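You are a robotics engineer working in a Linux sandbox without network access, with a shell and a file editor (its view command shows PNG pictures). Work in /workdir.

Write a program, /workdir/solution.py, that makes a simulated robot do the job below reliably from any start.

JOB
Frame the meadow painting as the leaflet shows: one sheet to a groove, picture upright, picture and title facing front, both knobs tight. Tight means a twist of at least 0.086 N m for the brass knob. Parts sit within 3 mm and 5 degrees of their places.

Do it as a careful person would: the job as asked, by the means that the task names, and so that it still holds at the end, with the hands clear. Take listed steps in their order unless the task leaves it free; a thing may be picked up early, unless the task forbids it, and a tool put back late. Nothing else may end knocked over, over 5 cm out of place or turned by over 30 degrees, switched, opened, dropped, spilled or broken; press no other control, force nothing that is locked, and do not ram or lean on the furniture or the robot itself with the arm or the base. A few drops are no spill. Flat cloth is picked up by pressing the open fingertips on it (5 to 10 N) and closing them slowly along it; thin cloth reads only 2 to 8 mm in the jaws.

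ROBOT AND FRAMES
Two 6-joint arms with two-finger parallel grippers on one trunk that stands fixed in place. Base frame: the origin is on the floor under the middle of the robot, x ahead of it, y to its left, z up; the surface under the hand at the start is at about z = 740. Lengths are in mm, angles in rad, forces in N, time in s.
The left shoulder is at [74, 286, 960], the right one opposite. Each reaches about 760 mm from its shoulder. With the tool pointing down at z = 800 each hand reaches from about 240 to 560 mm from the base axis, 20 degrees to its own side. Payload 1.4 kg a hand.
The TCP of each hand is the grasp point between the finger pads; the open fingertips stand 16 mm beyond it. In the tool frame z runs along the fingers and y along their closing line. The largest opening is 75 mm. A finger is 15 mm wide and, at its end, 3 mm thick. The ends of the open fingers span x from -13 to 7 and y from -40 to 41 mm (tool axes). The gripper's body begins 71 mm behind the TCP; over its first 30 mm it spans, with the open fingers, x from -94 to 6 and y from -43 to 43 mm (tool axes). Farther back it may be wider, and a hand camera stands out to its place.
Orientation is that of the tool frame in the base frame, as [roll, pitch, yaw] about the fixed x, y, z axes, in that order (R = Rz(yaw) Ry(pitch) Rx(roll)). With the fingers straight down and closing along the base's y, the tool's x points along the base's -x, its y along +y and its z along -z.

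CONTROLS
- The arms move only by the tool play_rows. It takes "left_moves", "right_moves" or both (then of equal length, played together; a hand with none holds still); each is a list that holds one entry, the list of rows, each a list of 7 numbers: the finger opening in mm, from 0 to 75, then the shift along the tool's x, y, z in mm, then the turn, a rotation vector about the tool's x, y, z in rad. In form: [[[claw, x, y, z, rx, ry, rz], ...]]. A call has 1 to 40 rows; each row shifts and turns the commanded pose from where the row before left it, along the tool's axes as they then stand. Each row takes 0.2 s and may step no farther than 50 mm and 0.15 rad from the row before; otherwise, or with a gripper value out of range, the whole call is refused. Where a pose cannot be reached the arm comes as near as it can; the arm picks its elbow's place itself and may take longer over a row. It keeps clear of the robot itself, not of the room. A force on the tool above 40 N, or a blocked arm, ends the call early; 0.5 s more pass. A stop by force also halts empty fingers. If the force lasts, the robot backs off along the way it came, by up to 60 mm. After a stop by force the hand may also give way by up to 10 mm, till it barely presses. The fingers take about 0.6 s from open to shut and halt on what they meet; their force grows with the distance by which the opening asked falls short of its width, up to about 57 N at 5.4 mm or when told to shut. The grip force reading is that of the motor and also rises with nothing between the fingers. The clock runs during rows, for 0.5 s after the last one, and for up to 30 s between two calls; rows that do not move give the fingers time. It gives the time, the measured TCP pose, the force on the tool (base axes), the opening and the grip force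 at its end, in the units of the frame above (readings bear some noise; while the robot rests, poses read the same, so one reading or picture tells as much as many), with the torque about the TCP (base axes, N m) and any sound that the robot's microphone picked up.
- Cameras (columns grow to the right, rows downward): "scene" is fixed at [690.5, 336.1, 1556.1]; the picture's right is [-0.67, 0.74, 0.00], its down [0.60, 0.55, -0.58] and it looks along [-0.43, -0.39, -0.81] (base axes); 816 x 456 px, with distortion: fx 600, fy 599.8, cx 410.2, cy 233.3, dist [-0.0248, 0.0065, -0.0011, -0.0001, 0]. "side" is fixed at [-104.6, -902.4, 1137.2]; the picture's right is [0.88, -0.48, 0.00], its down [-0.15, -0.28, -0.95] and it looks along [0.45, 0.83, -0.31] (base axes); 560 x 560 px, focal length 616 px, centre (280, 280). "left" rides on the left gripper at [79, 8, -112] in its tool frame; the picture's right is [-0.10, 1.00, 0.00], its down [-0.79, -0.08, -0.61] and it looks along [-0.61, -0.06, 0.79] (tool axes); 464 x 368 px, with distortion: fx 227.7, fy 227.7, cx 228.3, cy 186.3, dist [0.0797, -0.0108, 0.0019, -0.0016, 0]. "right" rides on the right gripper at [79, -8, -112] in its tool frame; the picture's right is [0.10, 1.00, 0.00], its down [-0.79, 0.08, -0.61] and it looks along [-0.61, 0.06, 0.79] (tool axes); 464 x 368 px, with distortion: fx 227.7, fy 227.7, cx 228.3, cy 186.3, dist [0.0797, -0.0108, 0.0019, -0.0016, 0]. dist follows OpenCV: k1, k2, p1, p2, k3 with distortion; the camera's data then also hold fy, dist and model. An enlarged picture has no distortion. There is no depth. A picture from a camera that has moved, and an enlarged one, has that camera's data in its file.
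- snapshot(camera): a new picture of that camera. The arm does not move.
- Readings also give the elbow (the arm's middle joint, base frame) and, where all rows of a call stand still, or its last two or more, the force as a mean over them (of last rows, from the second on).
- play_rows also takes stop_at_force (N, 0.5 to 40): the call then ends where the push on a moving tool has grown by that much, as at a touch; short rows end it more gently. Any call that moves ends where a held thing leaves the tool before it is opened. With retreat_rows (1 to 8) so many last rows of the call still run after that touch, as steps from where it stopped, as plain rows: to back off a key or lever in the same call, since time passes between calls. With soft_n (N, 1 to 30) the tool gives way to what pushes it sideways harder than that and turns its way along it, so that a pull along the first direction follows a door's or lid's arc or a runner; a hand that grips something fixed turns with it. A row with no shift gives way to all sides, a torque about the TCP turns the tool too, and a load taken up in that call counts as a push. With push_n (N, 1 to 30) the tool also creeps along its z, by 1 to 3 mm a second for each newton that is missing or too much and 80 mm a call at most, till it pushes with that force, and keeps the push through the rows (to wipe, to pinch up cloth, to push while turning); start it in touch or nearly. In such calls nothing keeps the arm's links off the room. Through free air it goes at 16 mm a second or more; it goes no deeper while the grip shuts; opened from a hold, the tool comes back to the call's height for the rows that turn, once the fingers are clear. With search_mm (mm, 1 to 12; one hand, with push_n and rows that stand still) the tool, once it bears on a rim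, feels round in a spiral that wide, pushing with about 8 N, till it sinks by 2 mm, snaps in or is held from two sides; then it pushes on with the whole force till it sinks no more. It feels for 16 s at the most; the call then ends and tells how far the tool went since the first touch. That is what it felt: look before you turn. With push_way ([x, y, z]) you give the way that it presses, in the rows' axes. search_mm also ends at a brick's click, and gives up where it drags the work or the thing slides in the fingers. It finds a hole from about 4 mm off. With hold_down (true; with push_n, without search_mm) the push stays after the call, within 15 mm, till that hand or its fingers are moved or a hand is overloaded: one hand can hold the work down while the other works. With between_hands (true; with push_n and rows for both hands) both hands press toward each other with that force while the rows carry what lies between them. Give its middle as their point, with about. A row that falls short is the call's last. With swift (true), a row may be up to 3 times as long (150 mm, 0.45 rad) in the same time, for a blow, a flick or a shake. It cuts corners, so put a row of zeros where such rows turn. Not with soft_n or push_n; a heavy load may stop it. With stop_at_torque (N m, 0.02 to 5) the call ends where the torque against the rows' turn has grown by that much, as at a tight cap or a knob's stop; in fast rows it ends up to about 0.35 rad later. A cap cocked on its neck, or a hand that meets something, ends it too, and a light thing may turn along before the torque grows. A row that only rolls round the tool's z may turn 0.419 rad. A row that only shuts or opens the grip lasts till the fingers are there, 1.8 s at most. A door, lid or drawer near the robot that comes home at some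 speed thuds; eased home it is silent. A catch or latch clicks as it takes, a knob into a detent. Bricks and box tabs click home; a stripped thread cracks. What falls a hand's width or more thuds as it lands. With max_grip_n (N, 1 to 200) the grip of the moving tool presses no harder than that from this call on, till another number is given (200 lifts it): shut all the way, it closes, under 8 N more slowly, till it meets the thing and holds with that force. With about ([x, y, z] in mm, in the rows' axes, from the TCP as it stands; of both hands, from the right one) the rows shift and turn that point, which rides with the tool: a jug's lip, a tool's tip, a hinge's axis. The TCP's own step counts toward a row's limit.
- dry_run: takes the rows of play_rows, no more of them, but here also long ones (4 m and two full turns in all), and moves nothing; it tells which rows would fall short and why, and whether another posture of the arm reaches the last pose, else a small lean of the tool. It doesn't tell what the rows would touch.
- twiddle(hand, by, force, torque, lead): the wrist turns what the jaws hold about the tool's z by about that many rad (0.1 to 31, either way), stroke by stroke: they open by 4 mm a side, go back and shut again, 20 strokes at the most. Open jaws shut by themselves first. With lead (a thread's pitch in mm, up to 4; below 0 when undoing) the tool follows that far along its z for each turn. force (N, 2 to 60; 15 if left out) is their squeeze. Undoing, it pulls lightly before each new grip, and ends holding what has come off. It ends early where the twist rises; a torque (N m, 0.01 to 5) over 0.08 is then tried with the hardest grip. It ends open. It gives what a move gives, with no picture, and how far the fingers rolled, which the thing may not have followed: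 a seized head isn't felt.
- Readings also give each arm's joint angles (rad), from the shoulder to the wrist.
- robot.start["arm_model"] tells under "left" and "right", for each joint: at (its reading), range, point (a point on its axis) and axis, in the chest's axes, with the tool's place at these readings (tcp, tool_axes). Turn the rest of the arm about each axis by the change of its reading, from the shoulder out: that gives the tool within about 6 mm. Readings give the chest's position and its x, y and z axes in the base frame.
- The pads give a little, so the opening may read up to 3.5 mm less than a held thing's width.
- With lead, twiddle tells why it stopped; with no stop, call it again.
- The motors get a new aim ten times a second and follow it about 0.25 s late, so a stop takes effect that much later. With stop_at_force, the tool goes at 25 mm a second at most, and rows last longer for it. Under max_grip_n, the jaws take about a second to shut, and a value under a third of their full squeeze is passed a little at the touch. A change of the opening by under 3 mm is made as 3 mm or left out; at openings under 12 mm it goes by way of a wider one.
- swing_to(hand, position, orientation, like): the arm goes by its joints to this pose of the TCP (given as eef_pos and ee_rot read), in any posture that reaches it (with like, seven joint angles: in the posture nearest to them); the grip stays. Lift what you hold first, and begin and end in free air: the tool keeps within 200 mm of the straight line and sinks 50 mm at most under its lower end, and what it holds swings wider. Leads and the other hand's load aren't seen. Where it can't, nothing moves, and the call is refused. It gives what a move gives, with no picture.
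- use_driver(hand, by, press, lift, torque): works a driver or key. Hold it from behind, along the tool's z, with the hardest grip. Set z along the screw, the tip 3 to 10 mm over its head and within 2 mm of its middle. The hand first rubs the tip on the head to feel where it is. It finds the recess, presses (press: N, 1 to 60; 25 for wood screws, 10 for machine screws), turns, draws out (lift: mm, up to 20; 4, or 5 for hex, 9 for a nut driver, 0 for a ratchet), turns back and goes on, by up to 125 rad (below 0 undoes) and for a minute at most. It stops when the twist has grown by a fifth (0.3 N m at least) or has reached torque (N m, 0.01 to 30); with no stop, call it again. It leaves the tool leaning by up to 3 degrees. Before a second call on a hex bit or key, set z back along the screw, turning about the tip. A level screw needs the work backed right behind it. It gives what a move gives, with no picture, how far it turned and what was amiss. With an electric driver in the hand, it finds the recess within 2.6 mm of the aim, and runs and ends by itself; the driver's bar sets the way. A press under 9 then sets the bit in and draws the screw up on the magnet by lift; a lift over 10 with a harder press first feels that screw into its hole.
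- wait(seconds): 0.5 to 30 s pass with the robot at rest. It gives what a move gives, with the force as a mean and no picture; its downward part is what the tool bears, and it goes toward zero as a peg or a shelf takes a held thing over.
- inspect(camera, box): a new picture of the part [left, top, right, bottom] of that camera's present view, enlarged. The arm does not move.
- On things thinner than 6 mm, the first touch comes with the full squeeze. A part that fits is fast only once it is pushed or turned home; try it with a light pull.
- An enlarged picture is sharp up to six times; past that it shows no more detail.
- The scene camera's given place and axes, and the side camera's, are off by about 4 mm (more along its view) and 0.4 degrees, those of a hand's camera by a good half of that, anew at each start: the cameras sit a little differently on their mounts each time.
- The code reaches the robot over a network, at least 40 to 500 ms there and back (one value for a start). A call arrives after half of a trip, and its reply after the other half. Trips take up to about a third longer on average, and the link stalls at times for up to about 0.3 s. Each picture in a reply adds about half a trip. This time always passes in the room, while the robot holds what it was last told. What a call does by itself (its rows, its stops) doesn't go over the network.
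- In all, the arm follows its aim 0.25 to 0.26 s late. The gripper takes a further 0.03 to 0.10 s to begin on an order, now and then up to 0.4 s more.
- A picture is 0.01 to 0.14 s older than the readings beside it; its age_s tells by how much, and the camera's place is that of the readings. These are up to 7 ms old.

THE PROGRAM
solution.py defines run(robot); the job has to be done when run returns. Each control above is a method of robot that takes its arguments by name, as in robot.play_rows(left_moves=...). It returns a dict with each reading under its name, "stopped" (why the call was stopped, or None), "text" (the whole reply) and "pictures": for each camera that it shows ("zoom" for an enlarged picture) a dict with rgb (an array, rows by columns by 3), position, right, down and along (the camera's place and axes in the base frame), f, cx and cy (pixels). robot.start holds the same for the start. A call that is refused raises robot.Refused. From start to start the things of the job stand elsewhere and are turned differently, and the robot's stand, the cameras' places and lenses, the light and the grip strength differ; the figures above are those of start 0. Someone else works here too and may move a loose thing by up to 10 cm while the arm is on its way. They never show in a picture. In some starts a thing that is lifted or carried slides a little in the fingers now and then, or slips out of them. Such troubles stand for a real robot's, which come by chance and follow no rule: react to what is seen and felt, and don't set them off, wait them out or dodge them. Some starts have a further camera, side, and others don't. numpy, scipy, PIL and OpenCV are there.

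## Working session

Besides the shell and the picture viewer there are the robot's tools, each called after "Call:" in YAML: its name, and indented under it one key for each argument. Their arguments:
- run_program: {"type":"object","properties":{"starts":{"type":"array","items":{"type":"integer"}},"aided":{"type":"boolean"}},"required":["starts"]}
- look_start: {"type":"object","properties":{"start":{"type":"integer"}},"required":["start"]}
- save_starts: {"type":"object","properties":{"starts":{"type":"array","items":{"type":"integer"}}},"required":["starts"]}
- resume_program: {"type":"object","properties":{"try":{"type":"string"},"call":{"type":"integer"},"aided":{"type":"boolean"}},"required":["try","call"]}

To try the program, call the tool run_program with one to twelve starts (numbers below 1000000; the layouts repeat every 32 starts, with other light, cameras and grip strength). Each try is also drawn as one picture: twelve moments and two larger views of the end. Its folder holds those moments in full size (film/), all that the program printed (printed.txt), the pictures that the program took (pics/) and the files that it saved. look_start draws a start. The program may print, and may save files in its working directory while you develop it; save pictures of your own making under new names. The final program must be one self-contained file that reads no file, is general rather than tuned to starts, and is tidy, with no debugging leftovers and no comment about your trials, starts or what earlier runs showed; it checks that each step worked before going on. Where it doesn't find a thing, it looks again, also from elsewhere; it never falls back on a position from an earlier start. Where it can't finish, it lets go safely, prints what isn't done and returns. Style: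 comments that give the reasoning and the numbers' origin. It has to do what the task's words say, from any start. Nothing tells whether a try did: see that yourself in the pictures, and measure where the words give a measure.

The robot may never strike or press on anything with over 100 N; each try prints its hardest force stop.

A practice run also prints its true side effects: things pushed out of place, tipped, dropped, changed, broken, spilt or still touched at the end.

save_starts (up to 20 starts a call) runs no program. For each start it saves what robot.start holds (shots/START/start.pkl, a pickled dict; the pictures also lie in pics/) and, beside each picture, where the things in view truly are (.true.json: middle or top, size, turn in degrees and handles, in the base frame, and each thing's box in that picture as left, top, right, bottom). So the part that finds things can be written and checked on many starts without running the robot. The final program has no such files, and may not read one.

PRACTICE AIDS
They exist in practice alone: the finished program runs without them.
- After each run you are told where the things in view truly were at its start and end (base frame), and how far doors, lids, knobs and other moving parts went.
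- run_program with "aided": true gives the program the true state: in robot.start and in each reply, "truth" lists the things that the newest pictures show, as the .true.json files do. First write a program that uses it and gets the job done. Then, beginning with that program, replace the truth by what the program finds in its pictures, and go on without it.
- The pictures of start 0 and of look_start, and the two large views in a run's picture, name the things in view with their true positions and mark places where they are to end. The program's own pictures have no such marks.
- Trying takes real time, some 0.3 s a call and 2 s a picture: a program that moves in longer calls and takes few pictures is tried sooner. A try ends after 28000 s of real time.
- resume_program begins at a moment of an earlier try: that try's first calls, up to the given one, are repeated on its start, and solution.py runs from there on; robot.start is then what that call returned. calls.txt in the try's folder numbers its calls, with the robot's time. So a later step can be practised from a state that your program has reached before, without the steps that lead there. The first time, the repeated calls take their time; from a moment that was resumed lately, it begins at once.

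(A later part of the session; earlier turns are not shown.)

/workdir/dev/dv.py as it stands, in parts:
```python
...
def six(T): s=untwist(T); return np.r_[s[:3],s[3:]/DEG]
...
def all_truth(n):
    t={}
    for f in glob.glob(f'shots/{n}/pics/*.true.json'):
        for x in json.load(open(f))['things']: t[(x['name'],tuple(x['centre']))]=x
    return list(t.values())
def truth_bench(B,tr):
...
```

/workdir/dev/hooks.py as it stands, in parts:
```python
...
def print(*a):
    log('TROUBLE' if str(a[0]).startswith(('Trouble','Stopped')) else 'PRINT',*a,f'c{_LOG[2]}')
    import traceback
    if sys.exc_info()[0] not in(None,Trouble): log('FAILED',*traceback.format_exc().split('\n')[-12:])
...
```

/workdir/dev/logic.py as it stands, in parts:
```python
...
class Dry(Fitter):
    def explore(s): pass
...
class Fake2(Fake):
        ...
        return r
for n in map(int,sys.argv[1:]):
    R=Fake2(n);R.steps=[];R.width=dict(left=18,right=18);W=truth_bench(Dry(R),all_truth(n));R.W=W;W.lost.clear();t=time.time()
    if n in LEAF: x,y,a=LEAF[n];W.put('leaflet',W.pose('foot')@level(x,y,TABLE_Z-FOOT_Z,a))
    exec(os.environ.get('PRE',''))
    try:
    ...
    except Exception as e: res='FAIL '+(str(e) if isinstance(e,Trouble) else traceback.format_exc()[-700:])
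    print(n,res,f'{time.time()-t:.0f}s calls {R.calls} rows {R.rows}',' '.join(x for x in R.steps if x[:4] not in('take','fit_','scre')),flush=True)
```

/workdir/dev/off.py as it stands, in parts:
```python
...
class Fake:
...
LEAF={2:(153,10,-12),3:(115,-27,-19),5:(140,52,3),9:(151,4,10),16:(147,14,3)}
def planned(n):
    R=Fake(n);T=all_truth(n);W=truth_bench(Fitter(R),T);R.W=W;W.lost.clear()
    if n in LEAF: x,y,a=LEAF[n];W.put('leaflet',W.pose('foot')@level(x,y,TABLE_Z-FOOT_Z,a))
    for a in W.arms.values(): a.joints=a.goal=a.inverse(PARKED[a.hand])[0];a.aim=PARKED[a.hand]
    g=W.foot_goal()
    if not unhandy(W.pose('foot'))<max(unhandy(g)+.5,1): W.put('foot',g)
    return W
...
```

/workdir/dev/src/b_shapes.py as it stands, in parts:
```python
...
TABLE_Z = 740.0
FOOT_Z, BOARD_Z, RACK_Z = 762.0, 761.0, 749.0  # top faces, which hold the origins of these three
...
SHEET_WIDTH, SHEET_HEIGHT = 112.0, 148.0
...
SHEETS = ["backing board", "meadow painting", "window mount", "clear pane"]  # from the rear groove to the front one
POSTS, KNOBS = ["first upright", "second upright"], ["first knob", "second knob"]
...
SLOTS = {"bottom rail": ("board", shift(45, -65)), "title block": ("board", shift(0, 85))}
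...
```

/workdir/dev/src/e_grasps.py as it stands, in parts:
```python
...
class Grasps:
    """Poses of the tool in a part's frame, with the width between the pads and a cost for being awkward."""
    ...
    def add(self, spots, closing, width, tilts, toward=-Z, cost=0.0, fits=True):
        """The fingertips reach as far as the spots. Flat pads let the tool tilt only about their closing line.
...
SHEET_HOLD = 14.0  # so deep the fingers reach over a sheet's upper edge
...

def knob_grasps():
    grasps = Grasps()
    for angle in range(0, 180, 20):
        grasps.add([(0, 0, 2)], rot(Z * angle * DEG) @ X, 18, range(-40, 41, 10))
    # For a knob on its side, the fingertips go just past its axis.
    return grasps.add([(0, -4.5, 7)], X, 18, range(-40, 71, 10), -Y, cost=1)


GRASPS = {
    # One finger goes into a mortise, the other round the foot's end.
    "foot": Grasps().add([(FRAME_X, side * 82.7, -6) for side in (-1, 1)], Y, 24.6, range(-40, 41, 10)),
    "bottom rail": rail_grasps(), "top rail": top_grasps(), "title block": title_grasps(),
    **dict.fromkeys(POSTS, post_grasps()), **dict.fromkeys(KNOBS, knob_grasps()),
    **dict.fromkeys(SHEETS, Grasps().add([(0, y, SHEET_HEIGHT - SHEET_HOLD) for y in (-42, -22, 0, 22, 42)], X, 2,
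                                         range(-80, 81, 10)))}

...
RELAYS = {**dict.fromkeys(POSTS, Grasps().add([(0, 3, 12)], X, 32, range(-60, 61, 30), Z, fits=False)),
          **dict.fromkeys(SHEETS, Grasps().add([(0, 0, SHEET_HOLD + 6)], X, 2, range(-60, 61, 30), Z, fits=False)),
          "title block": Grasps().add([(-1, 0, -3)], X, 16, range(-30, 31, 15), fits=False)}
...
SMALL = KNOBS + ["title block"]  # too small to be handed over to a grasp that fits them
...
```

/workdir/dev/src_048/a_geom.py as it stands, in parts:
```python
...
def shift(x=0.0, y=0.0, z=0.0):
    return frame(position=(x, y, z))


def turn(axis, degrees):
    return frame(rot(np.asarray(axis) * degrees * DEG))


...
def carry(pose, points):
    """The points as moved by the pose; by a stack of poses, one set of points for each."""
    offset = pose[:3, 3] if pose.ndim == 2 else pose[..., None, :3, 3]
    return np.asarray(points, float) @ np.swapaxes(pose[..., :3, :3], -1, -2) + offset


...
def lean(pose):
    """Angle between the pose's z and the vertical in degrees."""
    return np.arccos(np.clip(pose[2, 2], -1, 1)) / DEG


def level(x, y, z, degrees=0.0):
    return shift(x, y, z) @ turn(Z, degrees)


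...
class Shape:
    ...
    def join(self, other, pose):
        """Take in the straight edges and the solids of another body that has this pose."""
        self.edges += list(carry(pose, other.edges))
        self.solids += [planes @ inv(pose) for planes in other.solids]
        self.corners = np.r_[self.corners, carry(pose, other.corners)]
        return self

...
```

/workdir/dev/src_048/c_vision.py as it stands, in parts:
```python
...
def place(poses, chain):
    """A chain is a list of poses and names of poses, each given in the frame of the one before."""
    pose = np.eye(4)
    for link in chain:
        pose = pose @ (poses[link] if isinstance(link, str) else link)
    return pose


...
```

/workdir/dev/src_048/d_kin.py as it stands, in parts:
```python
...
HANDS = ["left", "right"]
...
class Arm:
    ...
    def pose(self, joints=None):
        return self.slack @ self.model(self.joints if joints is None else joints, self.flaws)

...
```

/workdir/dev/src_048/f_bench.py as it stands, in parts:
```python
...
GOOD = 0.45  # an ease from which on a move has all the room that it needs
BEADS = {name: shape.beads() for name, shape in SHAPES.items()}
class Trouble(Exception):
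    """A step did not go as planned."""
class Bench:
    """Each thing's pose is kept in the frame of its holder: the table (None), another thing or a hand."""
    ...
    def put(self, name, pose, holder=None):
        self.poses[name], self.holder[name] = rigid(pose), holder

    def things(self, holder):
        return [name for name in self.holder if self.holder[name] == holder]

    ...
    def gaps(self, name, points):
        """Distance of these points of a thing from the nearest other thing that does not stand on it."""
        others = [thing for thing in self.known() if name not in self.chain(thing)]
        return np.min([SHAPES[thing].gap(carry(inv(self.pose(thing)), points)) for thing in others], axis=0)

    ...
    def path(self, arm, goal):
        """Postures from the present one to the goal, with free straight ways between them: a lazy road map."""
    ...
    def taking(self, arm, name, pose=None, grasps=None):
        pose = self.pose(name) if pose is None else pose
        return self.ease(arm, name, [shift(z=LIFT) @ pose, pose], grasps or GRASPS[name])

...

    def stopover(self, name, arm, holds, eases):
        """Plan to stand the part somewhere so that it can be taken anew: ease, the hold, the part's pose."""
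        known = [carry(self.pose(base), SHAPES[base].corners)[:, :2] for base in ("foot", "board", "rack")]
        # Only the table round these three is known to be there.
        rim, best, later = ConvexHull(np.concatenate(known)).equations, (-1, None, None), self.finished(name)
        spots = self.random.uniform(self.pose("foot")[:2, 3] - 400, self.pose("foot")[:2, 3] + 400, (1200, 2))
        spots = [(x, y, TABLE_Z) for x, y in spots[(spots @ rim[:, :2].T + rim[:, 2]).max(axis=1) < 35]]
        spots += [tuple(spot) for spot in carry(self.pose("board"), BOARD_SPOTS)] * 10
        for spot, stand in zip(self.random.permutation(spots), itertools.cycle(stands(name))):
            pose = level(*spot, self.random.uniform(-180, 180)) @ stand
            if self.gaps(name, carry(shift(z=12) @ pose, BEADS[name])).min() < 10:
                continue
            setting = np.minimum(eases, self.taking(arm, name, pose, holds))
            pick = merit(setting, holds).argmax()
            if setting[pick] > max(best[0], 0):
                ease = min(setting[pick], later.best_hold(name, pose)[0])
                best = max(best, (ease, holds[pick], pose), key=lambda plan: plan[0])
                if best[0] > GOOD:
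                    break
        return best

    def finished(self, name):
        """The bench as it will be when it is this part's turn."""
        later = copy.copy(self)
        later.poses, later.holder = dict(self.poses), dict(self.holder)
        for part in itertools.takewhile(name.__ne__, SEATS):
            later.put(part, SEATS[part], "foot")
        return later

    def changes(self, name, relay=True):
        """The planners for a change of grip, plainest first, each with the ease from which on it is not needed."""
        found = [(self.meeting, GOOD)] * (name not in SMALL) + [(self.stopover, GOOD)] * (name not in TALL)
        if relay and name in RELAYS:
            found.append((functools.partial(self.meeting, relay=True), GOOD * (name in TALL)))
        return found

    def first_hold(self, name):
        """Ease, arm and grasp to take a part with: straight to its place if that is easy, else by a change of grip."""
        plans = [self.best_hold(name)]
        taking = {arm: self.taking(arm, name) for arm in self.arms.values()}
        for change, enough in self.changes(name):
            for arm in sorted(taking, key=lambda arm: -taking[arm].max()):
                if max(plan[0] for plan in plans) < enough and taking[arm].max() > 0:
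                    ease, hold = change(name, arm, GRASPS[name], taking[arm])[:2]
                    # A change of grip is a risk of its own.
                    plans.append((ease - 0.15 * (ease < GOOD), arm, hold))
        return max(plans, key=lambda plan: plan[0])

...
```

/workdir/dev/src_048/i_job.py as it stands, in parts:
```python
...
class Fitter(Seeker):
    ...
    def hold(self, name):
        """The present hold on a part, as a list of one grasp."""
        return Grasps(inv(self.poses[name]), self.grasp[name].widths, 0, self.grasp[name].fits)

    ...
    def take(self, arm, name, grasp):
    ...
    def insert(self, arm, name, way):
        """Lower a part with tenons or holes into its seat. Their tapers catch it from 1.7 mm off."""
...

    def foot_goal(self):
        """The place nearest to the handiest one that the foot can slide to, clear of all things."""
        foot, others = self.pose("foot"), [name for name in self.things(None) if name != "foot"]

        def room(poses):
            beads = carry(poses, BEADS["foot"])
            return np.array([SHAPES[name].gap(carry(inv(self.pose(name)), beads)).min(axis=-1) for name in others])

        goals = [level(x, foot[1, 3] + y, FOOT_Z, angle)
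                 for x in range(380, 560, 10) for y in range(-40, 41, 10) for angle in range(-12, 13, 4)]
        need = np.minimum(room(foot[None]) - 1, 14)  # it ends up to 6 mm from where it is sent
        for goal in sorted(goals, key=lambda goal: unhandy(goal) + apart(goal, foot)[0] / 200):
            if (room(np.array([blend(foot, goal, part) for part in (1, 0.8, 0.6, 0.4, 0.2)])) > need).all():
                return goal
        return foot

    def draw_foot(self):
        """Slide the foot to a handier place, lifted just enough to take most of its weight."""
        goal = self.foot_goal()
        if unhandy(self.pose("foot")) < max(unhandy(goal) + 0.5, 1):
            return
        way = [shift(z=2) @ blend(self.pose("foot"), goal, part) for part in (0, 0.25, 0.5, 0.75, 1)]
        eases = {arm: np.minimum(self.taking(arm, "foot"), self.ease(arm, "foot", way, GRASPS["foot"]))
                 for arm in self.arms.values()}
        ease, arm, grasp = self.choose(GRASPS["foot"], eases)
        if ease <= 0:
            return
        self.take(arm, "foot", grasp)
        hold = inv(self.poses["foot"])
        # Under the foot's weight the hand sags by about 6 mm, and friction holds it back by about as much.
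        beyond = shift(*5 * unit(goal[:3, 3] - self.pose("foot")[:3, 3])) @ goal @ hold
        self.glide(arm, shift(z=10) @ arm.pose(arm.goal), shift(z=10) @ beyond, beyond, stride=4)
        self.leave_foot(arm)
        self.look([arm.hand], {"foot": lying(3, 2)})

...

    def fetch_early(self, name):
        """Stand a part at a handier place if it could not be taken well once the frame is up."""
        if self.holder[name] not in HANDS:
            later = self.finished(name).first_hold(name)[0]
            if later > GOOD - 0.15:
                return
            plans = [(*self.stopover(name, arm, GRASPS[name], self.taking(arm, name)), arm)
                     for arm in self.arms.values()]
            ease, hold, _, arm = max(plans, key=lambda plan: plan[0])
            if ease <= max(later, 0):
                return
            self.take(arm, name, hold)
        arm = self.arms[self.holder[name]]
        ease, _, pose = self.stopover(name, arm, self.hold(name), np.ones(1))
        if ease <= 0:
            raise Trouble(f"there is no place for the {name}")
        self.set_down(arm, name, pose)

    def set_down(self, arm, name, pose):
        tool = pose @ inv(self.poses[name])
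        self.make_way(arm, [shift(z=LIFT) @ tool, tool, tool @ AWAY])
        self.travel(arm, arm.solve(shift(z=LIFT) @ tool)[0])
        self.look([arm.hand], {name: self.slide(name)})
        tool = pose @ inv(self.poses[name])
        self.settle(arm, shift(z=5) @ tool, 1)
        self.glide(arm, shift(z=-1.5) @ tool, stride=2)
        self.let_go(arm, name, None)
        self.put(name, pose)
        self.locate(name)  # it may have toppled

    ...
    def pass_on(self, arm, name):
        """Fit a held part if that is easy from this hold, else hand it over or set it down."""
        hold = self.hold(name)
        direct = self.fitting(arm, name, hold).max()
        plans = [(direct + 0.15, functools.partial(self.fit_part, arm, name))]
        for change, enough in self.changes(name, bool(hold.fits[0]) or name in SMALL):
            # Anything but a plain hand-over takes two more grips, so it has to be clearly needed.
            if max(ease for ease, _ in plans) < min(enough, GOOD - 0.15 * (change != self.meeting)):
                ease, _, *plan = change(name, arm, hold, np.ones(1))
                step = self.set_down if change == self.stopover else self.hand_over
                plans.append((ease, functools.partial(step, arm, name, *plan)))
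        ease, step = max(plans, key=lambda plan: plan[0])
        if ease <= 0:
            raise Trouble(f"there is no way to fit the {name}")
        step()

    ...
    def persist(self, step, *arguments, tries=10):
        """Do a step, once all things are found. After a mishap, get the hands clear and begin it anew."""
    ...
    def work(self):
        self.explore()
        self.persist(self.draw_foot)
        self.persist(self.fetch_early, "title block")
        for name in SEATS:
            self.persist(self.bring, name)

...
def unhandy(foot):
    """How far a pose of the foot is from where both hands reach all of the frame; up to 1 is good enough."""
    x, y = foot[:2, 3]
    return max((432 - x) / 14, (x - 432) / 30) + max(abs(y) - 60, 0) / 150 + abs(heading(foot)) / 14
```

```bash
cd /workdir; . dev/env; (python /tmp/edge.py 'first upright' | awk '{n=NF; if (($(n-4)>25 && $(n-3)<0.8) || ($(n-1)>25 && $n<0.7)) print}'; echo; python /tmp/edge.py 'top rail' | awk '{n=NF; if (($(n-4)>25 && $(n-3)<0.85) || ($(n-1)>25 && $n<0.8)) print}') > /tmp/e1.txt &
python - <<'E'
import sys;sys.path.insert(0,'dev');from sub import sub
sub('e_grasps.py','''def knob_grasps():''','''def sheet_grasps():
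    grasps = Grasps().add([(0, y, SHEET_HEIGHT - SHEET_HOLD) for y in (-42, -22, 0, 22, 42)], X, 2, range(-80, 81, 10))
    # Far from its base, an arm can only point its hand down if that stays low.
    return grasps.add([(0, y, SHEET_HEIGHT - 48) for y in (-42, 0, 42)], X, 2, (-10, 0, 10), cost=2, fits=False)


def knob_grasps():''')
sub('e_grasps.py','''**dict.fromkeys(KNOBS, knob_grasps()),
    **dict.fromkeys(SHEETS, Grasps().add([(0, y, SHEET_HEIGHT - SHEET_HOLD) for y in (-42, -22, 0, 22, 42)], X, 2,
                                         range(-80, 81, 10)))}''','''**dict.fromkeys(KNOBS, knob_grasps()),
    **dict.fromkeys(SHEETS, sheet_grasps())}''')
sub('f_bench.py','def changes(self, name, relay=True):','def changes(self, name):')
sub('f_bench.py','if relay and name in RELAYS:','if name in RELAYS:')
sub('i_job.py','self.changes(name, bool(hold.fits[0]) or name in SMALL)','self.changes(name)')
E
python dev/logic.py 24; wait; cat /tmp/e1.txt; cat dev/src/d_kin.py
```

```text
24 OK[] 26s calls 365 rows 2916 hand:r:u2 hand:l:backing hand:r:backing hand:l:meadow hand:r:meadow hand:l:window hand:r:window hand:l:clear hand:r:clear with:l with:r
[ 16.   7. 157.] [-16.   7. 157.] outline 227 0.57 crease 103 0.66

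[-16.  71.   0.] [-16.  71.  20.] outline 90 0.92 crease 59 0.66
[ 16. -71.   0.] [ 16. -71.  20.] outline 88 0.98 crease 47 0.7


# ---------------------------------------------------------------------------
# The arms: where the readings put a hand, and where it truly is
# ---------------------------------------------------------------------------

HANDS = ["left", "right"]
JOINTS = [0, 1, 3, 4, 5, 6]  # the readings list seven joints; the third is a dummy
LEVERS = np.array([450, 450, 350, 220, 180, 120])  # mm that the hand sweeps for a radian of each joint
STIFFNESS = np.array([80, 80, 80, 10, 10, 10])  # N m for a radian that a joint is held off its command
MASSES = np.array([0, 1.3, 1.0, 0.45, 0.4, 0.8])  # kg of each link; only the pattern of the sag rests on them

# What parts the true hand from its readings, as typical value and spread. The rows: the joints' zero (rad), their
# sag (rad per N m), their play (rad), the place of the arm's base, and the place of the camera on the hand.
FLAWS = np.array([np.zeros(6), np.array([0, 0.04, 0.04, 0.3, 0.5, 0]) * DEG,
                  np.array([0, 0, 0, 0.18, 0.15, 0.1]) * DEG, [0, 0, 0, 0, -0.9 * DEG, 0], np.zeros(6)])
FLAW_SPREAD = np.array([np.array([1, 1, 1, 2.3, 2.3, 2.5]) * DEG, np.array([0, 0.03, 0.05, 0.12, 0.4, 0]) * DEG,
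                        np.array([0, 0, 0, 0.05, 0.1, 0.1]) * DEG, np.diag(spread((8, 4, 3), (0.3, 0.5, 0.1))),
                        np.diag(spread((2, 2, 3.5), 0.25))])


def wrap(angle):
    return (angle + np.pi) % (2 * np.pi) - np.pi


@functools.lru_cache(maxsize=None)
def hand_balls(opening):
    """Balls (x, y, z, radius) that fill the hand; the radii hold a margin that grows away from the fingertips."""
    balls = []
    for z in (14.5, 10, 5, 0, -6, -13, -21, -30, -40, -51, -63):
        far, thick = (np.interp(-z, -FINGER[:, 0], FINGER[:, k]) for k in (1, 2))
        half = thick / 2
        for x in np.linspace(6 - half, far + half, int((6 - far) / (thick + 5)) + 2):
            balls += [(x, side * (opening / 2 + half), z, half + 0.8 + (14.5 - z) / 25) for side in (-1, 1)]
    balls += [(x, y, -78.5, 21) for x in (-82, -57, -32, -7) for y in (-29, -10, 10, 29)] + [(-84, 0, -100, 21)]
    balls += [(-44, 0, z, 36) for z in (-110, -140, -170)] + [(x, 0, -122, 17) for x in (0, 22, 44, 66)]
    return np.array(balls + [(88, y, -125, 25) for y in (-10, 10)])


class Arm:
    """A turret, three joints in one upright plane, and a yaw and a roll joint whose axes meet."""

    def __init__(self, start, hand):
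        model = start["arm_model"][hand]
        chest = frame(np.array(start["chest axes"]).T, start["chest position"])
        self.hand = hand
        self.at, self.range = np.array(model["at"])[JOINTS], np.array(model["range"])[JOINTS]
        self.points = carry(chest, np.array(model["point"])[JOINTS])
        self.axes = unit(np.array(model["axis"])[JOINTS] @ chest[:3, :3].T)
        self.tool = chest @ frame(Rotation.from_matrix(np.array(model["tool_axes"]).T).as_matrix(), model["tcp"])
        self.outward = np.cross(self.axes[1], Z)
        self.wrist = self.points[5] + self.axes[5] * ((self.points[4] - self.points[5]) @ self.axes[5])
        self.screws = frame(np.cross(np.eye(3), self.axes[:, None]), np.cross(self.points, self.axes))
        self.screws[:, 3, 3] = 0
        # Where the weight of each link bears.
        self.weights = np.r_[(self.points[:4] + self.points[1:5]) / 2,
                             carry(self.tool, [(-44, 0, -166), (-30, 0, -90)])]
        # Balls that fill the links: number of the link, middle, radius.
        yaw_motor = self.points[4] + 15 * unit(self.points[4] - self.wrist)
        self.limbs = [(k, self.points[k] + part * (self.points[k + 1] - self.points[k]), 55)
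                      for k in (1, 2) for part in (0, 0.25, 0.5, 0.75)] + [(2, self.points[3], 48), (3, yaw_motor, 48)]
        self.flaws = FLAWS
        self.slack = np.eye(4)  # what the last picture showed of the true pose beyond the flaws
        self.aim = self.reading(start)  # the commanded pose, from which the rows count
        self.joints = self.goal = self.inverse(self.aim)[0]  # as read and as last asked for
        self.trim = np.zeros(3)  # added to the command, against the joints' softness and friction
        self.trail = []  # the poses by which the hand came from free air to where it is
        self.ahead = []  # the postures that it is about to pass
        self.eye = inv(self.aim) @ Lens(start["pictures"][hand]).pose
        self.claw = self.opening = min(75, round(start[hand + "_gripper_width"]))  # as commanded and as read

    def reading(self, reply):
        rotation = Rotation.from_euler("xyz", reply[self.hand + "_ee_rot"]).as_matrix()
        return frame(rotation, reply[self.hand + "_eef_pos"])

    def links(self, joints):
        """How each link has moved from the model's own posture."""
        angle = (joints - self.at)[..., None, None]
        links = np.eye(4) + np.sin(angle) * self.screws + (1 - np.cos(angle)) * (self.screws @ self.screws)
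        for k in range(1, 6):
            links[..., k, :, :] = links[..., k - 1, :, :] @ links[..., k, :, :]
        return links

    def forward(self, joints):
        """The tool's pose as it would be read."""
        return self.links(joints)[..., 5, :, :] @ self.tool

    def inverse(self, poses):
        """Joint angles (elbow up) for a stack of poses as read; NaN where a pose is out of reach."""
        moved = np.reshape(poses, (-1, 4, 4)) @ inv(self.tool)
        base, normal, yaw, roll = self.points[0], self.axes[1], self.axes[4], self.axes[5]
        wrist = moved[:, :3, :3] @ self.wrist + moved[:, :3, 3] - base
        swing = np.arctan2(wrist @ normal, wrist @ self.outward)
        back = rot(-swing[:, None] * Z)
        rest = back @ moved[:, :3, :3]

        def flat(vector):  # in the arm's plane, a joint's turn is a product of complex numbers
            return vector @ Z + 1j * (vector @ self.outward)

        straight = np.cross(yaw, normal) * np.sign(np.cross(yaw, normal) @ roll)
        aside = np.cross(yaw, straight)
        lean_out = np.arcsin(np.clip(rest @ roll @ aside, -1, 1)) - np.arcsin(roll @ aside)
        pitch = np.angle(flat(rest @ roll) / flat(straight))
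        upper, lower, palm = (flat(b - a) for a, b in zip(self.points[1:4], [*self.points[2:4], self.wrist]))
        reach = flat(np.einsum("nij,nj->ni", back, wrist)) - flat(self.points[1] - base) - palm * np.exp(1j * pitch)
        cosine = (np.abs(reach) ** 2 - abs(upper) ** 2 - abs(lower) ** 2) / (2 * abs(upper) * abs(lower))
        elbow = np.arccos(np.where(np.abs(cosine) < 1, cosine, np.nan)) - np.angle(lower / upper)
        shoulder = wrap(np.angle(reach) - np.angle(upper + lower * np.exp(1j * np.nan_to_num(elbow))))
        rest = rotvec(rot(-lean_out[:, None] * yaw) @ rot(-pitch[:, None] * normal) @ rest)
        turns = np.c_[swing * np.sign(self.axes[0, 2]), shoulder, elbow, pitch - shoulder - elbow, lean_out,
                      rest @ roll]
        middle = self.range.mean(axis=1)
        return middle + wrap(self.at + turns - middle)

    def room(self, joints):
        """How far (rad) the joints are from their nearest end; below 0 if past it or out of reach."""
        # A straight elbow and a wrist yawed all the way are singular, so these ends count as nearer.
        low, high = self.range[:, 0] + (0, 0, 0.45, 0, 0.15, 0), self.range[:, 1] - (0, 0, 0, 0, 0.15, 0)
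        return np.nan_to_num(np.minimum(joints - low, high - joints).min(axis=-1), nan=-1.0)

    def bend(self, joints, flaws):
        """By how much the true joints differ from their readings."""
        links = self.links(joints)
        points, weights = (np.einsum("...kij,kj->...ki", links[..., :3, :3], p) + links[..., :3, 3]
                           for p in (self.points, self.weights))
        axes = np.einsum("...kij,kj->...ki", links[..., :3, :3], self.axes)
        beyond = np.triu(np.ones((6, 6))) * MASSES
        moments = (beyond @ weights - beyond.sum(axis=1)[:, None] * points) / 1000
        torque = (np.cross(moments, -9.81 * Z) * axes).sum(axis=-1)
        return flaws[0] + flaws[1] * torque + flaws[2] * np.tanh(torque / 0.15)

    def stand(self, flaws):
        base = shift(*self.points[0])
        return base @ twist(flaws[3]) @ inv(base)

    def model(self, joints, flaws):
        """The tool's true pose, if the arm has these flaws."""
        return self.stand(flaws) @ self.forward(joints + self.bend(joints, flaws))

    def pose(self, joints=None):
        return self.slack @ self.model(self.joints if joints is None else joints, self.flaws)

    def camera(self):
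        """The camera's true pose in the tool's frame."""
        return self.eye @ twist(self.flaws[4])

    def solve(self, poses):
        """The joint readings at which the tool truly has these poses."""
        bent = self.inverse(inv(self.slack @ self.stand(self.flaws)) @ poses)
        joints = bent - self.bend(bent, self.flaws)
        return bent - self.bend(joints, self.flaws)

    def strain(self, point, force):
        """How far past their present angles to command the joints, for that point of the tool to exert a force."""
        nudged = carry(self.forward(self.joints + 1e-3 * np.eye(6)), [point])[:, 0]
        moves = nudged - carry(self.forward(self.joints), point)
        return moves @ force / STIFFNESS  # mm for a thousandth of a radian are metres for a radian

    def balls(self, joints, tool_balls):
        """Middles, for each posture, and radii of the balls on the links and on the tool."""
        links = self.stand(self.flaws) @ self.links(joints + self.bend(joints, self.flaws))
        limbs = np.stack([links[:, k, :3, :3] @ middle + links[:, k, :3, 3] for k, middle, _ in self.limbs], axis=1)
        middles = np.concatenate([limbs, carry(self.slack @ links[:, 5] @ self.tool, tool_balls[:, :3])], axis=1)
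        return middles, np.r_[[radius for _, _, radius in self.limbs], tool_balls[:, 3]]
```

```bash
cd /workdir; . dev/env; cat > /tmp/lay.py <<'E'
exec(open('dev/off.py').read())
for n in range(26):
    t={x['name']:x for x in all_truth(n)};f=lambda k:(f"{t[k]['centre'][0]:4.0f},{t[k]['centre'][1]:4.0f},{(t[k]['yaw']+270)%360-180:4.0f}"+(f",z{t[k]['centre'][2]:.0f} t{t[k]['tilt']:<2.0f}" if k[0] in'bt' else '')) if k in t else '-'
    W=planned(n);g=W.pose('foot')
    print(f'{n:2}',*[f(k)+' |' for k in('frame foot','frame parts board','sheet rack','frame leaflet','bottom rail','title block')],six(g)[[0,1,5]].round(),round(unhandy(g),1))
E
python /tmp/lay.py
```

```text
 0  380,-136,   2 |  363,-437,  -1 |  374, 130,   3 |  635,-140,   0 |  492,-307, 161,z755 t0  |  203,-118, -40,z752 t0  | [ 430. -126.    0.] 0.6
 1  458, -36,  -6 |  436,-293,   0 |  438, 228,   7 |  691, -11,   0 |  282,-385,-172,z755 t0  |  287,-208, -12,z752 t0  | [430. -36.   0.] 0.1
 2  491,-113,   9 |  442,-386,   1 |  490, 177,  12 | - |  592,-189,   7,z755 t0  |  309,-135,  20,z752 t0  | [430. -93.   0.] 0.4
 3  512, -26,   8 |  468,-293,  -3 |  471, 248,   2 | - |  584,-392,  35,z760 t14 |  305,-262, 100,z752 t0  | [430. -26.   0.] 0.1
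 4  459,  77,  -4 |  433,-192,   8 |  403, 354,   8 |  678,  80,   0 |  582,-221,-143,z756 t90 |  549,  79, -15,z752 t0  | [430.  57.   0.] 0.1
 5  504,  16, -12 |  471,-282, -10 |  467, 279,  -3 | - |  364,-113, -97,z755 t0  |  343, -44,  80,z752 t0  | [440.  16.   0.] 0.3
 6  414,-136, -19 |  393,-404,   9 |  349, 136,   4 |  642,-148,  -2 |  228,-351, 169,z755 t0  |  227,-240,-136,z752 t0  | [ 430. -116.    0.] 0.5
 7  382, -61,   7 |  344,-339,   2 |  389, 222,   1 |  630, -11,   0 |  245,-129,  65,z755 t0  |  248,   7, -71,z752 t0  | [430. -51.   0.] 0.1
 8  442,   3, -11 |  415,-270,   0 |  432, 271,   2 |  675, -11,   0 |  553,-301,  19,z755 t0  |  270,-220,  67,z752 t0  | [430.   3.   0.] 0.1
 9  495,  17,  -9 |  482,-242,  -7 |  459, 308, -10 | - |  336,-229, -10,z755 t0  |  305,  39, -70,z752 t0  | [430.  17.   0.] 0.1
10  453, -22,   7 |  415,-296,   9 |  439, 255,  18 |  690, -69,  -5 |  277,-312, 151,z754 t39 |  267, -69,  -7,z752 t0  | [430. -22.   0.] 0.1
11  435, -67,  -1 |  400,-320,   1 |  425, 243, -15 |  693, -39,  -2 |  550,-348,-173,z755 t0  |  297, -41, 169,z752 t0  | [435. -67.  -1.] 0.2
12  379,-122,  -3 |  392,-438,   2 |  342, 143,  -7 |  627,-142,  -7 |  439,-501,   2,z766 t0  |  239,-191, -88,z752 t0  | [ 430. -122.    0.] 0.6
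13  447, -16,   9 |  407,-324,   2 |  431, 252,  -6 |  675, -40,   2 |  529,-451, -24,z754 t39 |  294,-136,-100,z752 t0  | [430. -16.   0.] 0.1
14  438,  34,  -2 |  409,-237,  -2 |  431, 342,  19 |  676,  72,   1 |  542,-264, -15,z755 t0  |  333,  -8,  44,z752 t0  | [438.  34.  -2.] 0.3
15  445,-140,   0 |  426,-409, -12 |  441, 127,  12 |  690,-144,   5 |  337,-230,-153,z759 t13 |  282, -53, 163,z752 t0  | [ 445. -140.    0.] 1.0
16  545,-140,   0 |  509,-434,   6 |  515, 134,  11 | - |  367,-324, 165,z755 t0  |  528,-265,  84,z752 t0  | [ 430. -130.    0.] 0.6
17  419,  53,  -4 |  391,-232,  -6 |  438, 342,  14 |  691,  40,  -1 |  477,-398, -61,z754 t39 |  273, -64, -91,z752 t0  | [430.  53.   0.] 0.1
18  406, -53,   8 |  365,-320,   0 |  363, 261,   7 |  625, -40,   1 |  261,-151,-101,z755 t0  |  510,-300, 135,z752 t0  | [430. -53.   0.] 0.1
19  444,-118,   9 |  445,-424, -12 |  441, 163,  -7 |  691,-155,  -1 |  318,-300, -71,z756 t90 |  328, -65, 171,z752 t0  | [430. -98.   0.] 0.4
20  487, -53,  18 |  484,-311,  -2 |  447, 225,   2 | - |  511,-482,  77,z755 t0  |  323,-307,-114,z752 t0  | [430. -53.   0.] 0.1
21  476,  12,   7 |  456,-275, -11 |  489, 291, -25 | - |  488,-347, -11,z766 t0  |  322,  73,-162,z752 t0  | [430.  12.   0.] 0.1
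22  448,   4,  -3 |  413,-259, -10 |  416, 306, -23 |  686,   5,   5 |  416,-435,-121,z756 t90 |  310, -37,  75,z752 t0  | [448.   4.  -3.] 0.7
23  408,-142, -13 |  366,-423,  11 |  361, 143,   5 |  633,-115,  -7 |  241,-493,  39,z754 t39 |  255,-201,  98,z752 t0  | [ 430. -112.    0.] 0.5
24  552,  10,  12 |  512,-278,  -7 |  495, 294,   9 | - |  387, -97, 106,z755 t0  |  384,   0,   0,z752 t0  | [500.  10.   0.] 2.3
25  388,-104,   7 |  377,-360,  -2 |  372, 189,   1 |  631,-100,  -7 |  235,-328,  39,z755 t0  |  293,-164,  -7,z752 t0  | [430. -64.   0.] 0.2
```

```bash
cd /workdir; . dev/env; python - <<'E'
import sys;sys.path.insert(0,'dev');from sub import sub
sub('f_bench.py','''    def stopover(self, name, arm, holds, eases):
        """Plan to stand the part somewhere so that it can be taken anew: ease, the hold, the part's pose."""
        known''','''    def stopover(self, name, arm, holds, eases, foot=None):
        """Plan to stand the part somewhere so that it can be taken anew: ease, the hold, the part's pose."""
        known''')
sub('f_bench.py','''rim, best, later = ConvexHull(np.concatenate(known)).equations, (-1, None, None), self.finished(name)''',
'''rim, best, later = ConvexHull(np.concatenate(known)).equations, (-1, None, None), self.finished(name, foot)''')
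sub('f_bench.py','''    def finished(self, name):
        """The bench as it will be when it is this part's turn."""
        later = copy.copy(self)
        later.poses, later.holder = dict(self.poses), dict(self.holder)
''','''    def finished(self, name, foot=None):
        """The bench as it will be when it is this part's turn, with the foot where it is or at that pose."""
        later = copy.copy(self)
        later.poses, later.holder = dict(self.poses), dict(self.holder)
        if foot is not None:
            later.put("foot", foot)
''')
sub('i_job.py','''    def foot_goal(self):
        """The place nearest to the handiest one that the foot can slide to, clear of all things."""
        foot, others = self.pose("foot"), [name for name in self.things(None) if name != "foot"]
''','''    def foot_goal(self, ignore=()):
        """The place nearest to the handiest one that the foot can slide to, clear of all things."""
        foot, others = self.pose("foot"), [name for name in self.things(None) if name not in ("foot", *ignore)]
''')
sub('i_job.py','''    def draw_foot(self):''','''    def clear_way(self, name):
        """Move a part that lies about if it keeps the foot from a much handier place."""
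        best = self.foot_goal(ignore=SLOTS)
        if self.holder[name] in HANDS or unhandy(self.foot_goal()) > unhandy(best) + 1:
            self.fetch_early(name, best)

    def draw_foot(self):''')
sub('i_job.py','''    def fetch_early(self, name):
        """Stand a part at a handier place if it could not be taken well once the frame is up."""
        if self.holder[name] not in HANDS:
            later = self.finished(name).first_hold(name)[0]
            if later > GOOD - 0.15:
                return
            plans = [(*self.stopover(name, arm, GRASPS[name], self.taking(arm, name)), arm)''','''    def fetch_early(self, name, foot=None):
        """Stand a part at a handier place if it could not be taken well once it is its turn."""
        if self.holder[name] not in HANDS:
            later = self.finished(name, foot).first_hold(name)[0]
            if later > GOOD - 0.15:
                return
            plans = [(*self.stopover(name, arm, GRASPS[name], self.taking(arm, name), foot), arm)''')
sub('i_job.py','''        ease, _, pose = self.stopover(name, arm, self.hold(name), np.ones(1))
        if ease <= 0:''','''        ease, _, pose = self.stopover(name, arm, self.hold(name), np.ones(1), foot)
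        if ease <= 0:''')
sub('i_job.py','''        self.explore()
        self.persist(self.draw_foot)''','''        self.explore()
        for name in SLOTS:
            self.persist(self.clear_way, name)
        self.persist(self.draw_foot)''')
E
python - <<'E'
s=open('/workdir/dev/logic.py').read()
s=s.replace('''    R=Fake2(n);R.steps=[];R.width=dict(left=18,right=18);W=truth_bench(Dry(R),all_truth(n));R.W=W;W.lost.clear();t=time.time()
    if n in LEAF: x,y,a=LEAF[n];W.put('leaflet',W.pose('foot')@level(x,y,TABLE_Z-FOOT_Z,a))
''','''    R=Fake2(n%26);R.steps=[];R.width=dict(left=18,right=18);W=truth_bench(Dry(R),all_truth(n%26));R.W=W;W.lost.clear();t=time.time()
    if n%26 in LEAF: x,y,a=LEAF[n%26];W.put('leaflet',W.pose('foot')@level(x,y,TABLE_Z-FOOT_Z,a))
    if n>=26: synth(W,n)
    desc=' '.join(f'{sh(k)}{vec(six(W.pose(k))[[0,1,5]].round().astype(int))}' for k in('foot','board','rack','bottom rail','title block'))
''').replace("for n in map(int,sys.argv[1:]):",'''def synth(W,n):
    """shift the known layout; take loose parts from other layouts; far=n>=1000 -> outer corner of the range"""
    g=np.random.default_rng(n);f=W.pose('foot')[:2,3];goal=np.array([g.uniform(500,560) if n>=1000 else g.uniform(378,555),g.uniform(-145,80)])
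    for k in W.things(None):
        if k!='slab': W.put(k,shift(*(goal-f))@W.pose(k))
    for k in('bottom rail','title block'):
        W.holder.pop(k,None)
    for k in('bottom rail','title block'):
        for _ in range(500):
            m=g.integers(26);B=truth_bench(Bench(Fake(0).start),all_truth(m));P=shift(*(goal-B.pose('foot')[:2,3]+g.normal(0,12,2)))@B.pose(k)
            if P[2,3]>752 or 10<lean(P)<30: continue
            P=shift(*P[:2,3])@turn(Z,g.uniform(0,360))@shift(*-P[:2,3])@P
            W.put(k,P)
            if P[0,3]>200 and W.gaps(k,carry(shift(z=3)@P,BEADS[k])).min()>6: break
for n in map(int,sys.argv[1:]):''').replace("    print(n,res,f'{time.time()-t:.0f}s calls {R.calls} rows {R.rows}',","    print(n,res,f'{time.time()-t:.0f}s c{R.calls} foot{W.pose(\"foot\")[0,3]:.0f}',desc*(res!='OK[]'),")
s=s.replace("if x[:4] not in('take','fit_','scre')","if x[:4] not in('take','fit_','scre','with')")
open('/workdir/dev/logic.py','w').write(s)
E
(python dev/logic.py 24 0 1 2 3 4 5 6 7 8 9 10 11 > /tmp/l0.txt & python dev/logic.py 12 13 14 15 16 17 18 19 20 21 22 23 25 > /tmp/l1.txt; wait); cat /tmp/l0.txt /tmp/l1.txt
```

```text
24 OK[] 28s c378 foot495  set_:r:title hand:r:u2 hand:l:backing hand:r:backing hand:l:meadow hand:r:meadow hand:l:window hand:r:window hand:l:clear hand:r:clear
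0 OK[] 26s c305 foot435  hand:r:backing set_:r:title
1 OK[] 23s c317 foot425  hand:r:u2 hand:l:window set_:l:title
2 OK[] 43s c320 foot425  set_:r:bottom hand:l:backing set_:l:title
3 OK[] 33s c352 foot425  hand:r:u2 hand:l:backing hand:l:meadow hand:r:meadow hand:l:window hand:l:clear set_:r:title
4 OK[] 31s c352 foot426  hand:l:u2 hand:r:bottom hand:l:backing hand:l:meadow hand:r:meadow hand:l:clear set_:r:title
5 OK[] 17s c330 foot435  hand:r:u2 hand:l:backing hand:l:meadow hand:r:meadow hand:l:clear
6 OK[] 30s c296 foot433  hand:l:backing
7 OK[] 18s c328 foot435  set_:l:bottom hand:l:backing hand:l:meadow set_:l:title
8 OK[] 23s c321 foot425  hand:r:u2 hand:l:meadow hand:r:meadow hand:l:clear
9 OK[] 21s c337 foot425  hand:l:u2 hand:l:backing hand:r:backing hand:l:meadow hand:r:meadow hand:r:clear
10 OK[] 20s c327 foot425  hand:r:bottom hand:l:backing hand:l:window set_:l:title
11 OK[] 30s c306 foot435  hand:l:backing hand:r:meadow set_:l:title
12 OK[] 17s c281 foot435  
13 OK[] 25s c311 foot425  hand:r:bottom hand:l:meadow hand:r:meadow
14 OK[] 21s c322 foot438  hand:l:u2 hand:l:backing hand:l:meadow hand:l:window
15 OK[] 20s c302 foot445  hand:l:window hand:r:window set_:l:title
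16 OK[] 17s c311 foot425  hand:r:u2 hand:l:backing hand:r:backing
17 OK[] 56s c352 foot435  hand:l:u2 hand:r:bottom hand:l:backing hand:l:meadow hand:r:meadow hand:l:window hand:l:clear
18 OK[] 19s c322 foot435  set_:l:bottom hand:l:meadow set_:r:title
Trouble: there is no way to fit the title block.
19 OK[] 28s c325 foot427  hand:r:u2 hand:r:bottom hand:l:backing set_:l:title
20 OK[] 24s c325 foot425  hand:r:u2 hand:l:meadow hand:l:window set_:r:title
21 OK[] 29s c346 foot425  hand:r:u2 hand:l:backing hand:r:backing hand:l:meadow hand:r:meadow hand:r:clear set_:l:title
22 OK[] 16s c322 foot448  hand:l:u2 hand:r:bottom hand:r:meadow hand:r:clear
23 OK[] 17s c305 foot433  set_:r:bottom hand:l:backing
25 OK[] 22s c318 foot434  set_:r:bottom hand:l:backing set_:l:title
```

```bash
cd /workdir; . dev/env; python - <<'E'
import sys;sys.path.insert(0,'dev');from sub import sub
sub('f_bench.py','''            if self.gaps(name, carry(shift(z=12) @ pose, BEADS[name])).min() < 10:''','''            if any(bench.gaps(name, carry(shift(z=12) @ pose, BEADS[name])).min() < 10 for bench in (self, later)):''')
sub('i_job.py','''        best = self.foot_goal(ignore=SLOTS)
        if self.holder[name] in HANDS or unhandy(self.foot_goal()) > unhandy(best) + 1:
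            self.fetch_early(name, best)
''','''        best, blocked = self.foot_goal(ignore=SLOTS), self.foot_goal(ignore=set(SLOTS) - {name})
        if self.holder[name] in HANDS or unhandy(blocked) > unhandy(best) + 1:
            self.move_aside(name, 0, best)
''')
a=open('dev/src/i_job.py').read();i=a.index('    def fetch_early');j=a.index('    def set_down')
open('dev/src/i_job.py','w').write(a[:i]+'''    def fetch_early(self, name):
        """Move a part that could not be taken well once the frame is up."""
        later = 0 if self.holder[name] in HANDS else self.finished(name).first_hold(name)[0]
        if later < GOOD - 0.15:
            self.move_aside(name, max(later, 0))

    def move_aside(self, name, least, foot=None):
        """Stand a part at a place with more than the least ease, if there is one. The foot may be bound for a pose."""
        if self.holder[name] not in HANDS:
            plans = [(*self.stopover(name, arm, GRASPS[name], self.taking(arm, name), foot), arm)
                     for arm in self.arms.values()]
            ease, hold, _, arm = max(plans, key=lambda plan: plan[0])
            if ease <= least:
                return
            self.take(arm, name, hold)
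        arm = self.arms[self.holder[name]]
        ease, _, pose = self.stopover(name, arm, self.hold(name), np.ones(1), foot)
        if ease <= 0:
            raise Trouble(f"there is no place for the {name}")
        self.set_down(arm, name, pose)

'''+a[j:])
E
(python dev/logic.py 24 $(seq 1000 1016) > /tmp/l0.txt & python dev/logic.py $(seq 1017 1034) > /tmp/l1.txt; wait); cat /tmp/l0.txt /tmp/l1.txt
```

```text
24 OK[] 25s c346 foot455  set_:r:bottom hand:r:u2 hand:l:backing hand:l:meadow hand:r:meadow hand:l:window hand:l:clear
Trouble: there is no place for the title block.
Trouble: there is no place for the title block.
Trouble: there is no place for the title block.
1000 OK[] 29s c345 foot425  set_:l:title hand:r:u2 hand:l:meadow hand:r:meadow hand:l:window hand:r:clear
Trouble: no free way for the right hand.
Trouble: no free way for the right hand.
1001 OK[] 88s c334 foot425  hand:r:u2 set_:r:bottom hand:r:meadow hand:l:window set_:r:title
1002 OK[] 21s c337 foot425  set_:r:bottom hand:r:u2 hand:l:backing hand:l:window set_:r:title
Trouble: there is no way to take the title block.
Trouble: there is no way to take the title block.
1003 OK[] 50s c332 foot425  set_:l:bottom hand:r:u2 hand:l:backing set_:r:title
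1004 OK[] 17s c315 foot425  hand:l:backing hand:l:window set_:r:title
Trouble: there is no way to take the backing board.
Trouble: there is no way to take the backing board.
Trouble: there is no way to take the backing board.
Trouble: there is no way to take the backing board.
Trouble: there is no way to take the backing board.
Trouble: there is no way to take the backing board.
Trouble: there is no way to take the backing board.
Trouble: there is no way to take the backing board.
Trouble: there is no way to take the backing board.
Trouble: there is no way to take the backing board.
1005 FAIL 10 tries at one step have failed 23s c96 foot435 foot[505 64 -4] board[477 -221 -6] rack[524 353 14] bottom[582 -357 -31] title[365 156 -173] hand:l:u2 hand:r:bottom
1006 OK[] 26s c359 foot425  set_:l:bottom set_:r:title hand:r:u2 hand:l:backing hand:l:meadow hand:r:meadow hand:l:window hand:l:clear
1007 OK[] 23s c347 foot425  hand:r:u2 hand:r:backing hand:l:meadow hand:r:meadow hand:l:window hand:l:clear hand:r:clear
1008 OK[] 19s c345 foot445  hand:l:u2 hand:l:backing hand:r:backing hand:l:meadow hand:r:meadow hand:l:window hand:l:clear
1009 OK[] 23s c335 foot425  hand:r:u2 hand:r:backing hand:r:meadow hand:r:clear set_:l:title
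1010 OK[] 20s c338 foot425  hand:r:u2 hand:l:backing hand:r:backing hand:l:meadow hand:r:meadow hand:r:clear
1011 OK[] 24s c350 foot425  set_:l:title hand:r:u2 hand:l:backing hand:l:meadow hand:r:meadow hand:l:window hand:l:clear
1012 OK[] 34s c355 foot455  set_:l:title hand:r:u2 hand:l:backing hand:l:meadow hand:r:meadow hand:l:window hand:l:clear
Trouble: there is no place for the bottom rail.
Trouble: there is no place for the title block.
Trouble: there is no way to take the backing board.
Trouble: there is no way to take the backing board.
Trouble: there is no way to take the backing board.
Trouble: there is no way to take the backing board.
Trouble: there is no way to take the backing board.
Trouble: there is no way to take the backing board.
Trouble: there is no way to take the backing board.
Trouble: there is no way to take the backing board.
Trouble: there is no way to take the backing board.
Trouble: there is no way to take the backing board.
1013 FAIL 10 tries at one step have failed 15s c112 foot528 foot[548 -127 7] board[537 -383 -2] rack[532 166 1] bottom[403 -228 -168] title[389 -114 166] set_:r:bottom set_:r:title hand:r:u2
Trouble: there is no way to take the backing board.
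Trouble: there is no way to take the backing board.
Trouble: there is no way to take the backing board.
Trouble: there is no way to take the backing board.
Trouble: there is no way to take the backing board.
Trouble: there is no way to take the backing board.
Trouble: there is no way to take the backing board.
Trouble: there is no way to take the backing board.
Trouble: there is no way to take the backing board.
Trouble: there is no way to take the backing board.
1014 FAIL 10 tries at one step have failed 6s c86 foot445 foot[526 -13 2] board[509 -314 -1] rack[520 253 3] bottom[356 -118 -170] title[350 17 82] hand:r:u2
Trouble: there is no place for the bottom rail.
Trouble: there is no place for the bottom rail.
Trouble: there is no place for the bottom rail.
Trouble: there is no place for the bottom rail.
Trouble: there is no place for the bottom rail.
Trouble: there is no place for the bottom rail.
Trouble: there is no place for the bottom rail.
Trouble: there is no place for the bottom rail.
Trouble: there is no place for the bottom rail.
Trouble: there is no place for the bottom rail.
1015 FAIL 10 tries at one step have failed 6s c26 foot522 foot[522 -8 -6] board[500 -265 0] rack[502 256 7] bottom[397 -78 0] title[341 -22 34] 
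1016 OK[] 25s c345 foot425  hand:r:u2 set_:r:bottom hand:l:backing hand:l:meadow hand:r:meadow set_:l:title
Trouble: there is no way to take the backing board.
Trouble: there is no way to take the backing board.
Trouble: there is no way to take the backing board.
Trouble: there is no way to take the backing board.
Trouble: there is no way to take the backing board.
Trouble: there is no way to take the backing board.
Trouble: there is no way to take the backing board.
Trouble: there is no way to take the backing board.
Trouble: there is no way to take the backing board.
Trouble: there is no way to take the backing board.
1017 FAIL 10 tries at one step have failed 11s c97 foot445 foot[555 40 8] board[511 -227 -3] rack[514 314 2] bottom[664 -256 53] title[366 67 -167] hand:r:u2 set_:r:bottom
Trouble: there is no place for the title block.
1018 OK[] 25s c352 foot425  set_:l:title hand:r:u2 hand:r:bottom hand:l:backing hand:l:meadow hand:r:meadow hand:l:window
1019 OK[] 27s c343 foot425  set_:l:title hand:r:u2 set_:r:bottom hand:l:meadow hand:r:meadow hand:l:window
1020 OK[] 20s c325 foot425  set_:l:title hand:r:u2 hand:r:bottom hand:l:window
Trouble: there is no way to take the meadow painting.
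Trouble: there is no way to take the meadow painting.
Trouble: there is no way to take the meadow painting.
Trouble: there is no way to take the meadow painting.
Trouble: there is no way to take the meadow painting.
Trouble: there is no way to take the meadow painting.
Trouble: there is no way to take the meadow painting.
Trouble: there is no way to take the meadow painting.
Trouble: there is no way to take the meadow painting.
Trouble: there is no way to take the meadow painting.
1021 FAIL 10 tries at one step have failed 11s c123 foot425 foot[522 -127 7] board[484 -405 2] rack[529 156 1] bottom[350 -468 -166] title[331 -143 158] hand:r:u2 set_:r:bottom hand:r:backing
1022 OK[] 26s c370 foot425  hand:l:u2 hand:l:backing hand:r:backing hand:l:meadow hand:r:meadow hand:l:window hand:l:clear hand:r:clear set_:l:title
Trouble: there is no way to fit the title block.
1023 OK[] 27s c381 foot425  hand:l:u2 hand:r:bottom hand:l:backing hand:r:backing hand:l:meadow hand:r:meadow hand:l:window hand:l:clear hand:r:clear set_:l:title
1024 OK[] 41s c329 foot425  hand:r:u2 set_:r:bottom hand:l:backing set_:l:title
Trouble: there is no way to take the bottom rail.
Trouble: there is no way to take the bottom rail.
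Trouble: there is no way to take the bottom rail.
Trouble: there is no way to take the bottom rail.
Trouble: there is no way to take the bottom rail.
Trouble: there is no way to take the bottom rail.
Trouble: there is no way to take the bottom rail.
Trouble: there is no way to take the bottom rail.
Trouble: there is no way to take the bottom rail.
Trouble: there is no way to take the bottom rail.
1025 FAIL 10 tries at one step have failed 9s c77 foot425 foot[549 -3 -1] board[514 -256 1] rack[539 307 -15] bottom[672 -184 -168] title[444 -48 19] set_:l:title hand:r:u2
Trouble: there is no place for the title block.
Trouble: there is no place for the title block.
Trouble: there is no place for the title block.
Trouble: there is no place for the title block.
Trouble: there is no place for the title block.
Trouble: there is no place for the title block.
Trouble: there is no place for the title block.
Trouble: there is no place for the title block.
Trouble: there is no place for the title block.
Trouble: there is no place for the title block.
1026 FAIL 10 tries at one step have failed 8s c26 foot510 foot[510 -11 -3] board[523 -327 2] rack[473 254 -7] bottom[357 -145 153] title[373 -61 52] 
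1027 OK[] 36s c343 foot435  hand:r:u2 set_:r:bottom hand:l:meadow hand:r:meadow hand:r:clear set_:l:title
1028 OK[] 18s c325 foot425  set_:l:title hand:r:u2 hand:l:backing hand:l:window
Trouble: there is no way to take the backing board.
Trouble: there is no way to take the backing board.
Trouble: there is no way to take the backing board.
Trouble: there is no way to take the backing board.
Trouble: there is no way to take the backing board.
Trouble: there is no way to take the backing board.
Trouble: there is no way to take the backing board.
Trouble: there is no way to take the backing board.
Trouble: there is no way to take the backing board.
Trouble: there is no way to take the backing board.
1029 FAIL 10 tries at one step have failed 15s c112 foot425 foot[550 40 0] board[531 -229 -12] rack[546 307 12] bottom[632 -413 108] title[650 37 -19] set_:l:title hand:r:u2 set_:r:bottom
1030 OK[] 19s c308 foot425  hand:l:backing hand:r:backing hand:r:window
Trouble: there is no way to take the backing board.
Trouble: there is no way to take the backing board.
Trouble: there is no way to take the backing board.
Trouble: there is no way to take the backing board.
Trouble: there is no way to take the backing board.
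Trouble: there is no way to take the backing board.
Trouble: there is no way to take the backing board.
Trouble: there is no way to take the backing board.
Trouble: there is no way to take the backing board.
Trouble: there is no way to take the backing board.
1031 FAIL 10 tries at one step have failed 7s c99 foot455 foot[542 69 -4] board[514 -216 -6] rack[561 358 14] bottom[411 8 -39] title[354 99 97] set_:l:bottom hand:l:u2
1032 OK[] 19s c350 foot445  hand:r:u2 hand:r:bottom hand:l:backing hand:l:meadow hand:r:meadow hand:l:window set_:l:title
Trouble: there is no place for the title block.
Trouble: there is no way to take the backing board.
Trouble: there is no way to take the backing board.
Trouble: there is no way to take the backing board.
Trouble: there is no way to take the backing board.
Trouble: there is no way to take the backing board.
Trouble: there is no way to take the backing board.
Trouble: there is no way to take the backing board.
Trouble: there is no way to take the backing board.
Trouble: there is no way to take the backing board.
Trouble: there is no way to take the backing board.
1033 FAIL 10 tries at one step have failed 26s c112 foot425 foot[550 51 9] board[551 -255 -12] rack[547 332 -7] bottom[361 -297 -168] title[415 86 -126] set_:l:title hand:r:u2 set_:l:bottom
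Trouble: there is no way to take the meadow painting.
Trouble: there is no way to take the meadow painting.
Trouble: there is no way to take the meadow painting.
Trouble: there is no way to take the meadow painting.
Trouble: there is no way to take the meadow painting.
Trouble: there is no way to take the meadow painting.
Trouble: there is no way to take the meadow painting.
Trouble: there is no way to take the meadow painting.
Trouble: there is no way to take the meadow painting.
Trouble: there is no way to take the meadow painting.
1034 FAIL 10 tries at one step have failed 10s c120 foot455 foot[559 -109 18] board[556 -367 -2] rack[519 169 2] bottom[384 -449 86] title[370 -127 -156] hand:r:u2 hand:r:bottom hand:r:backing
```

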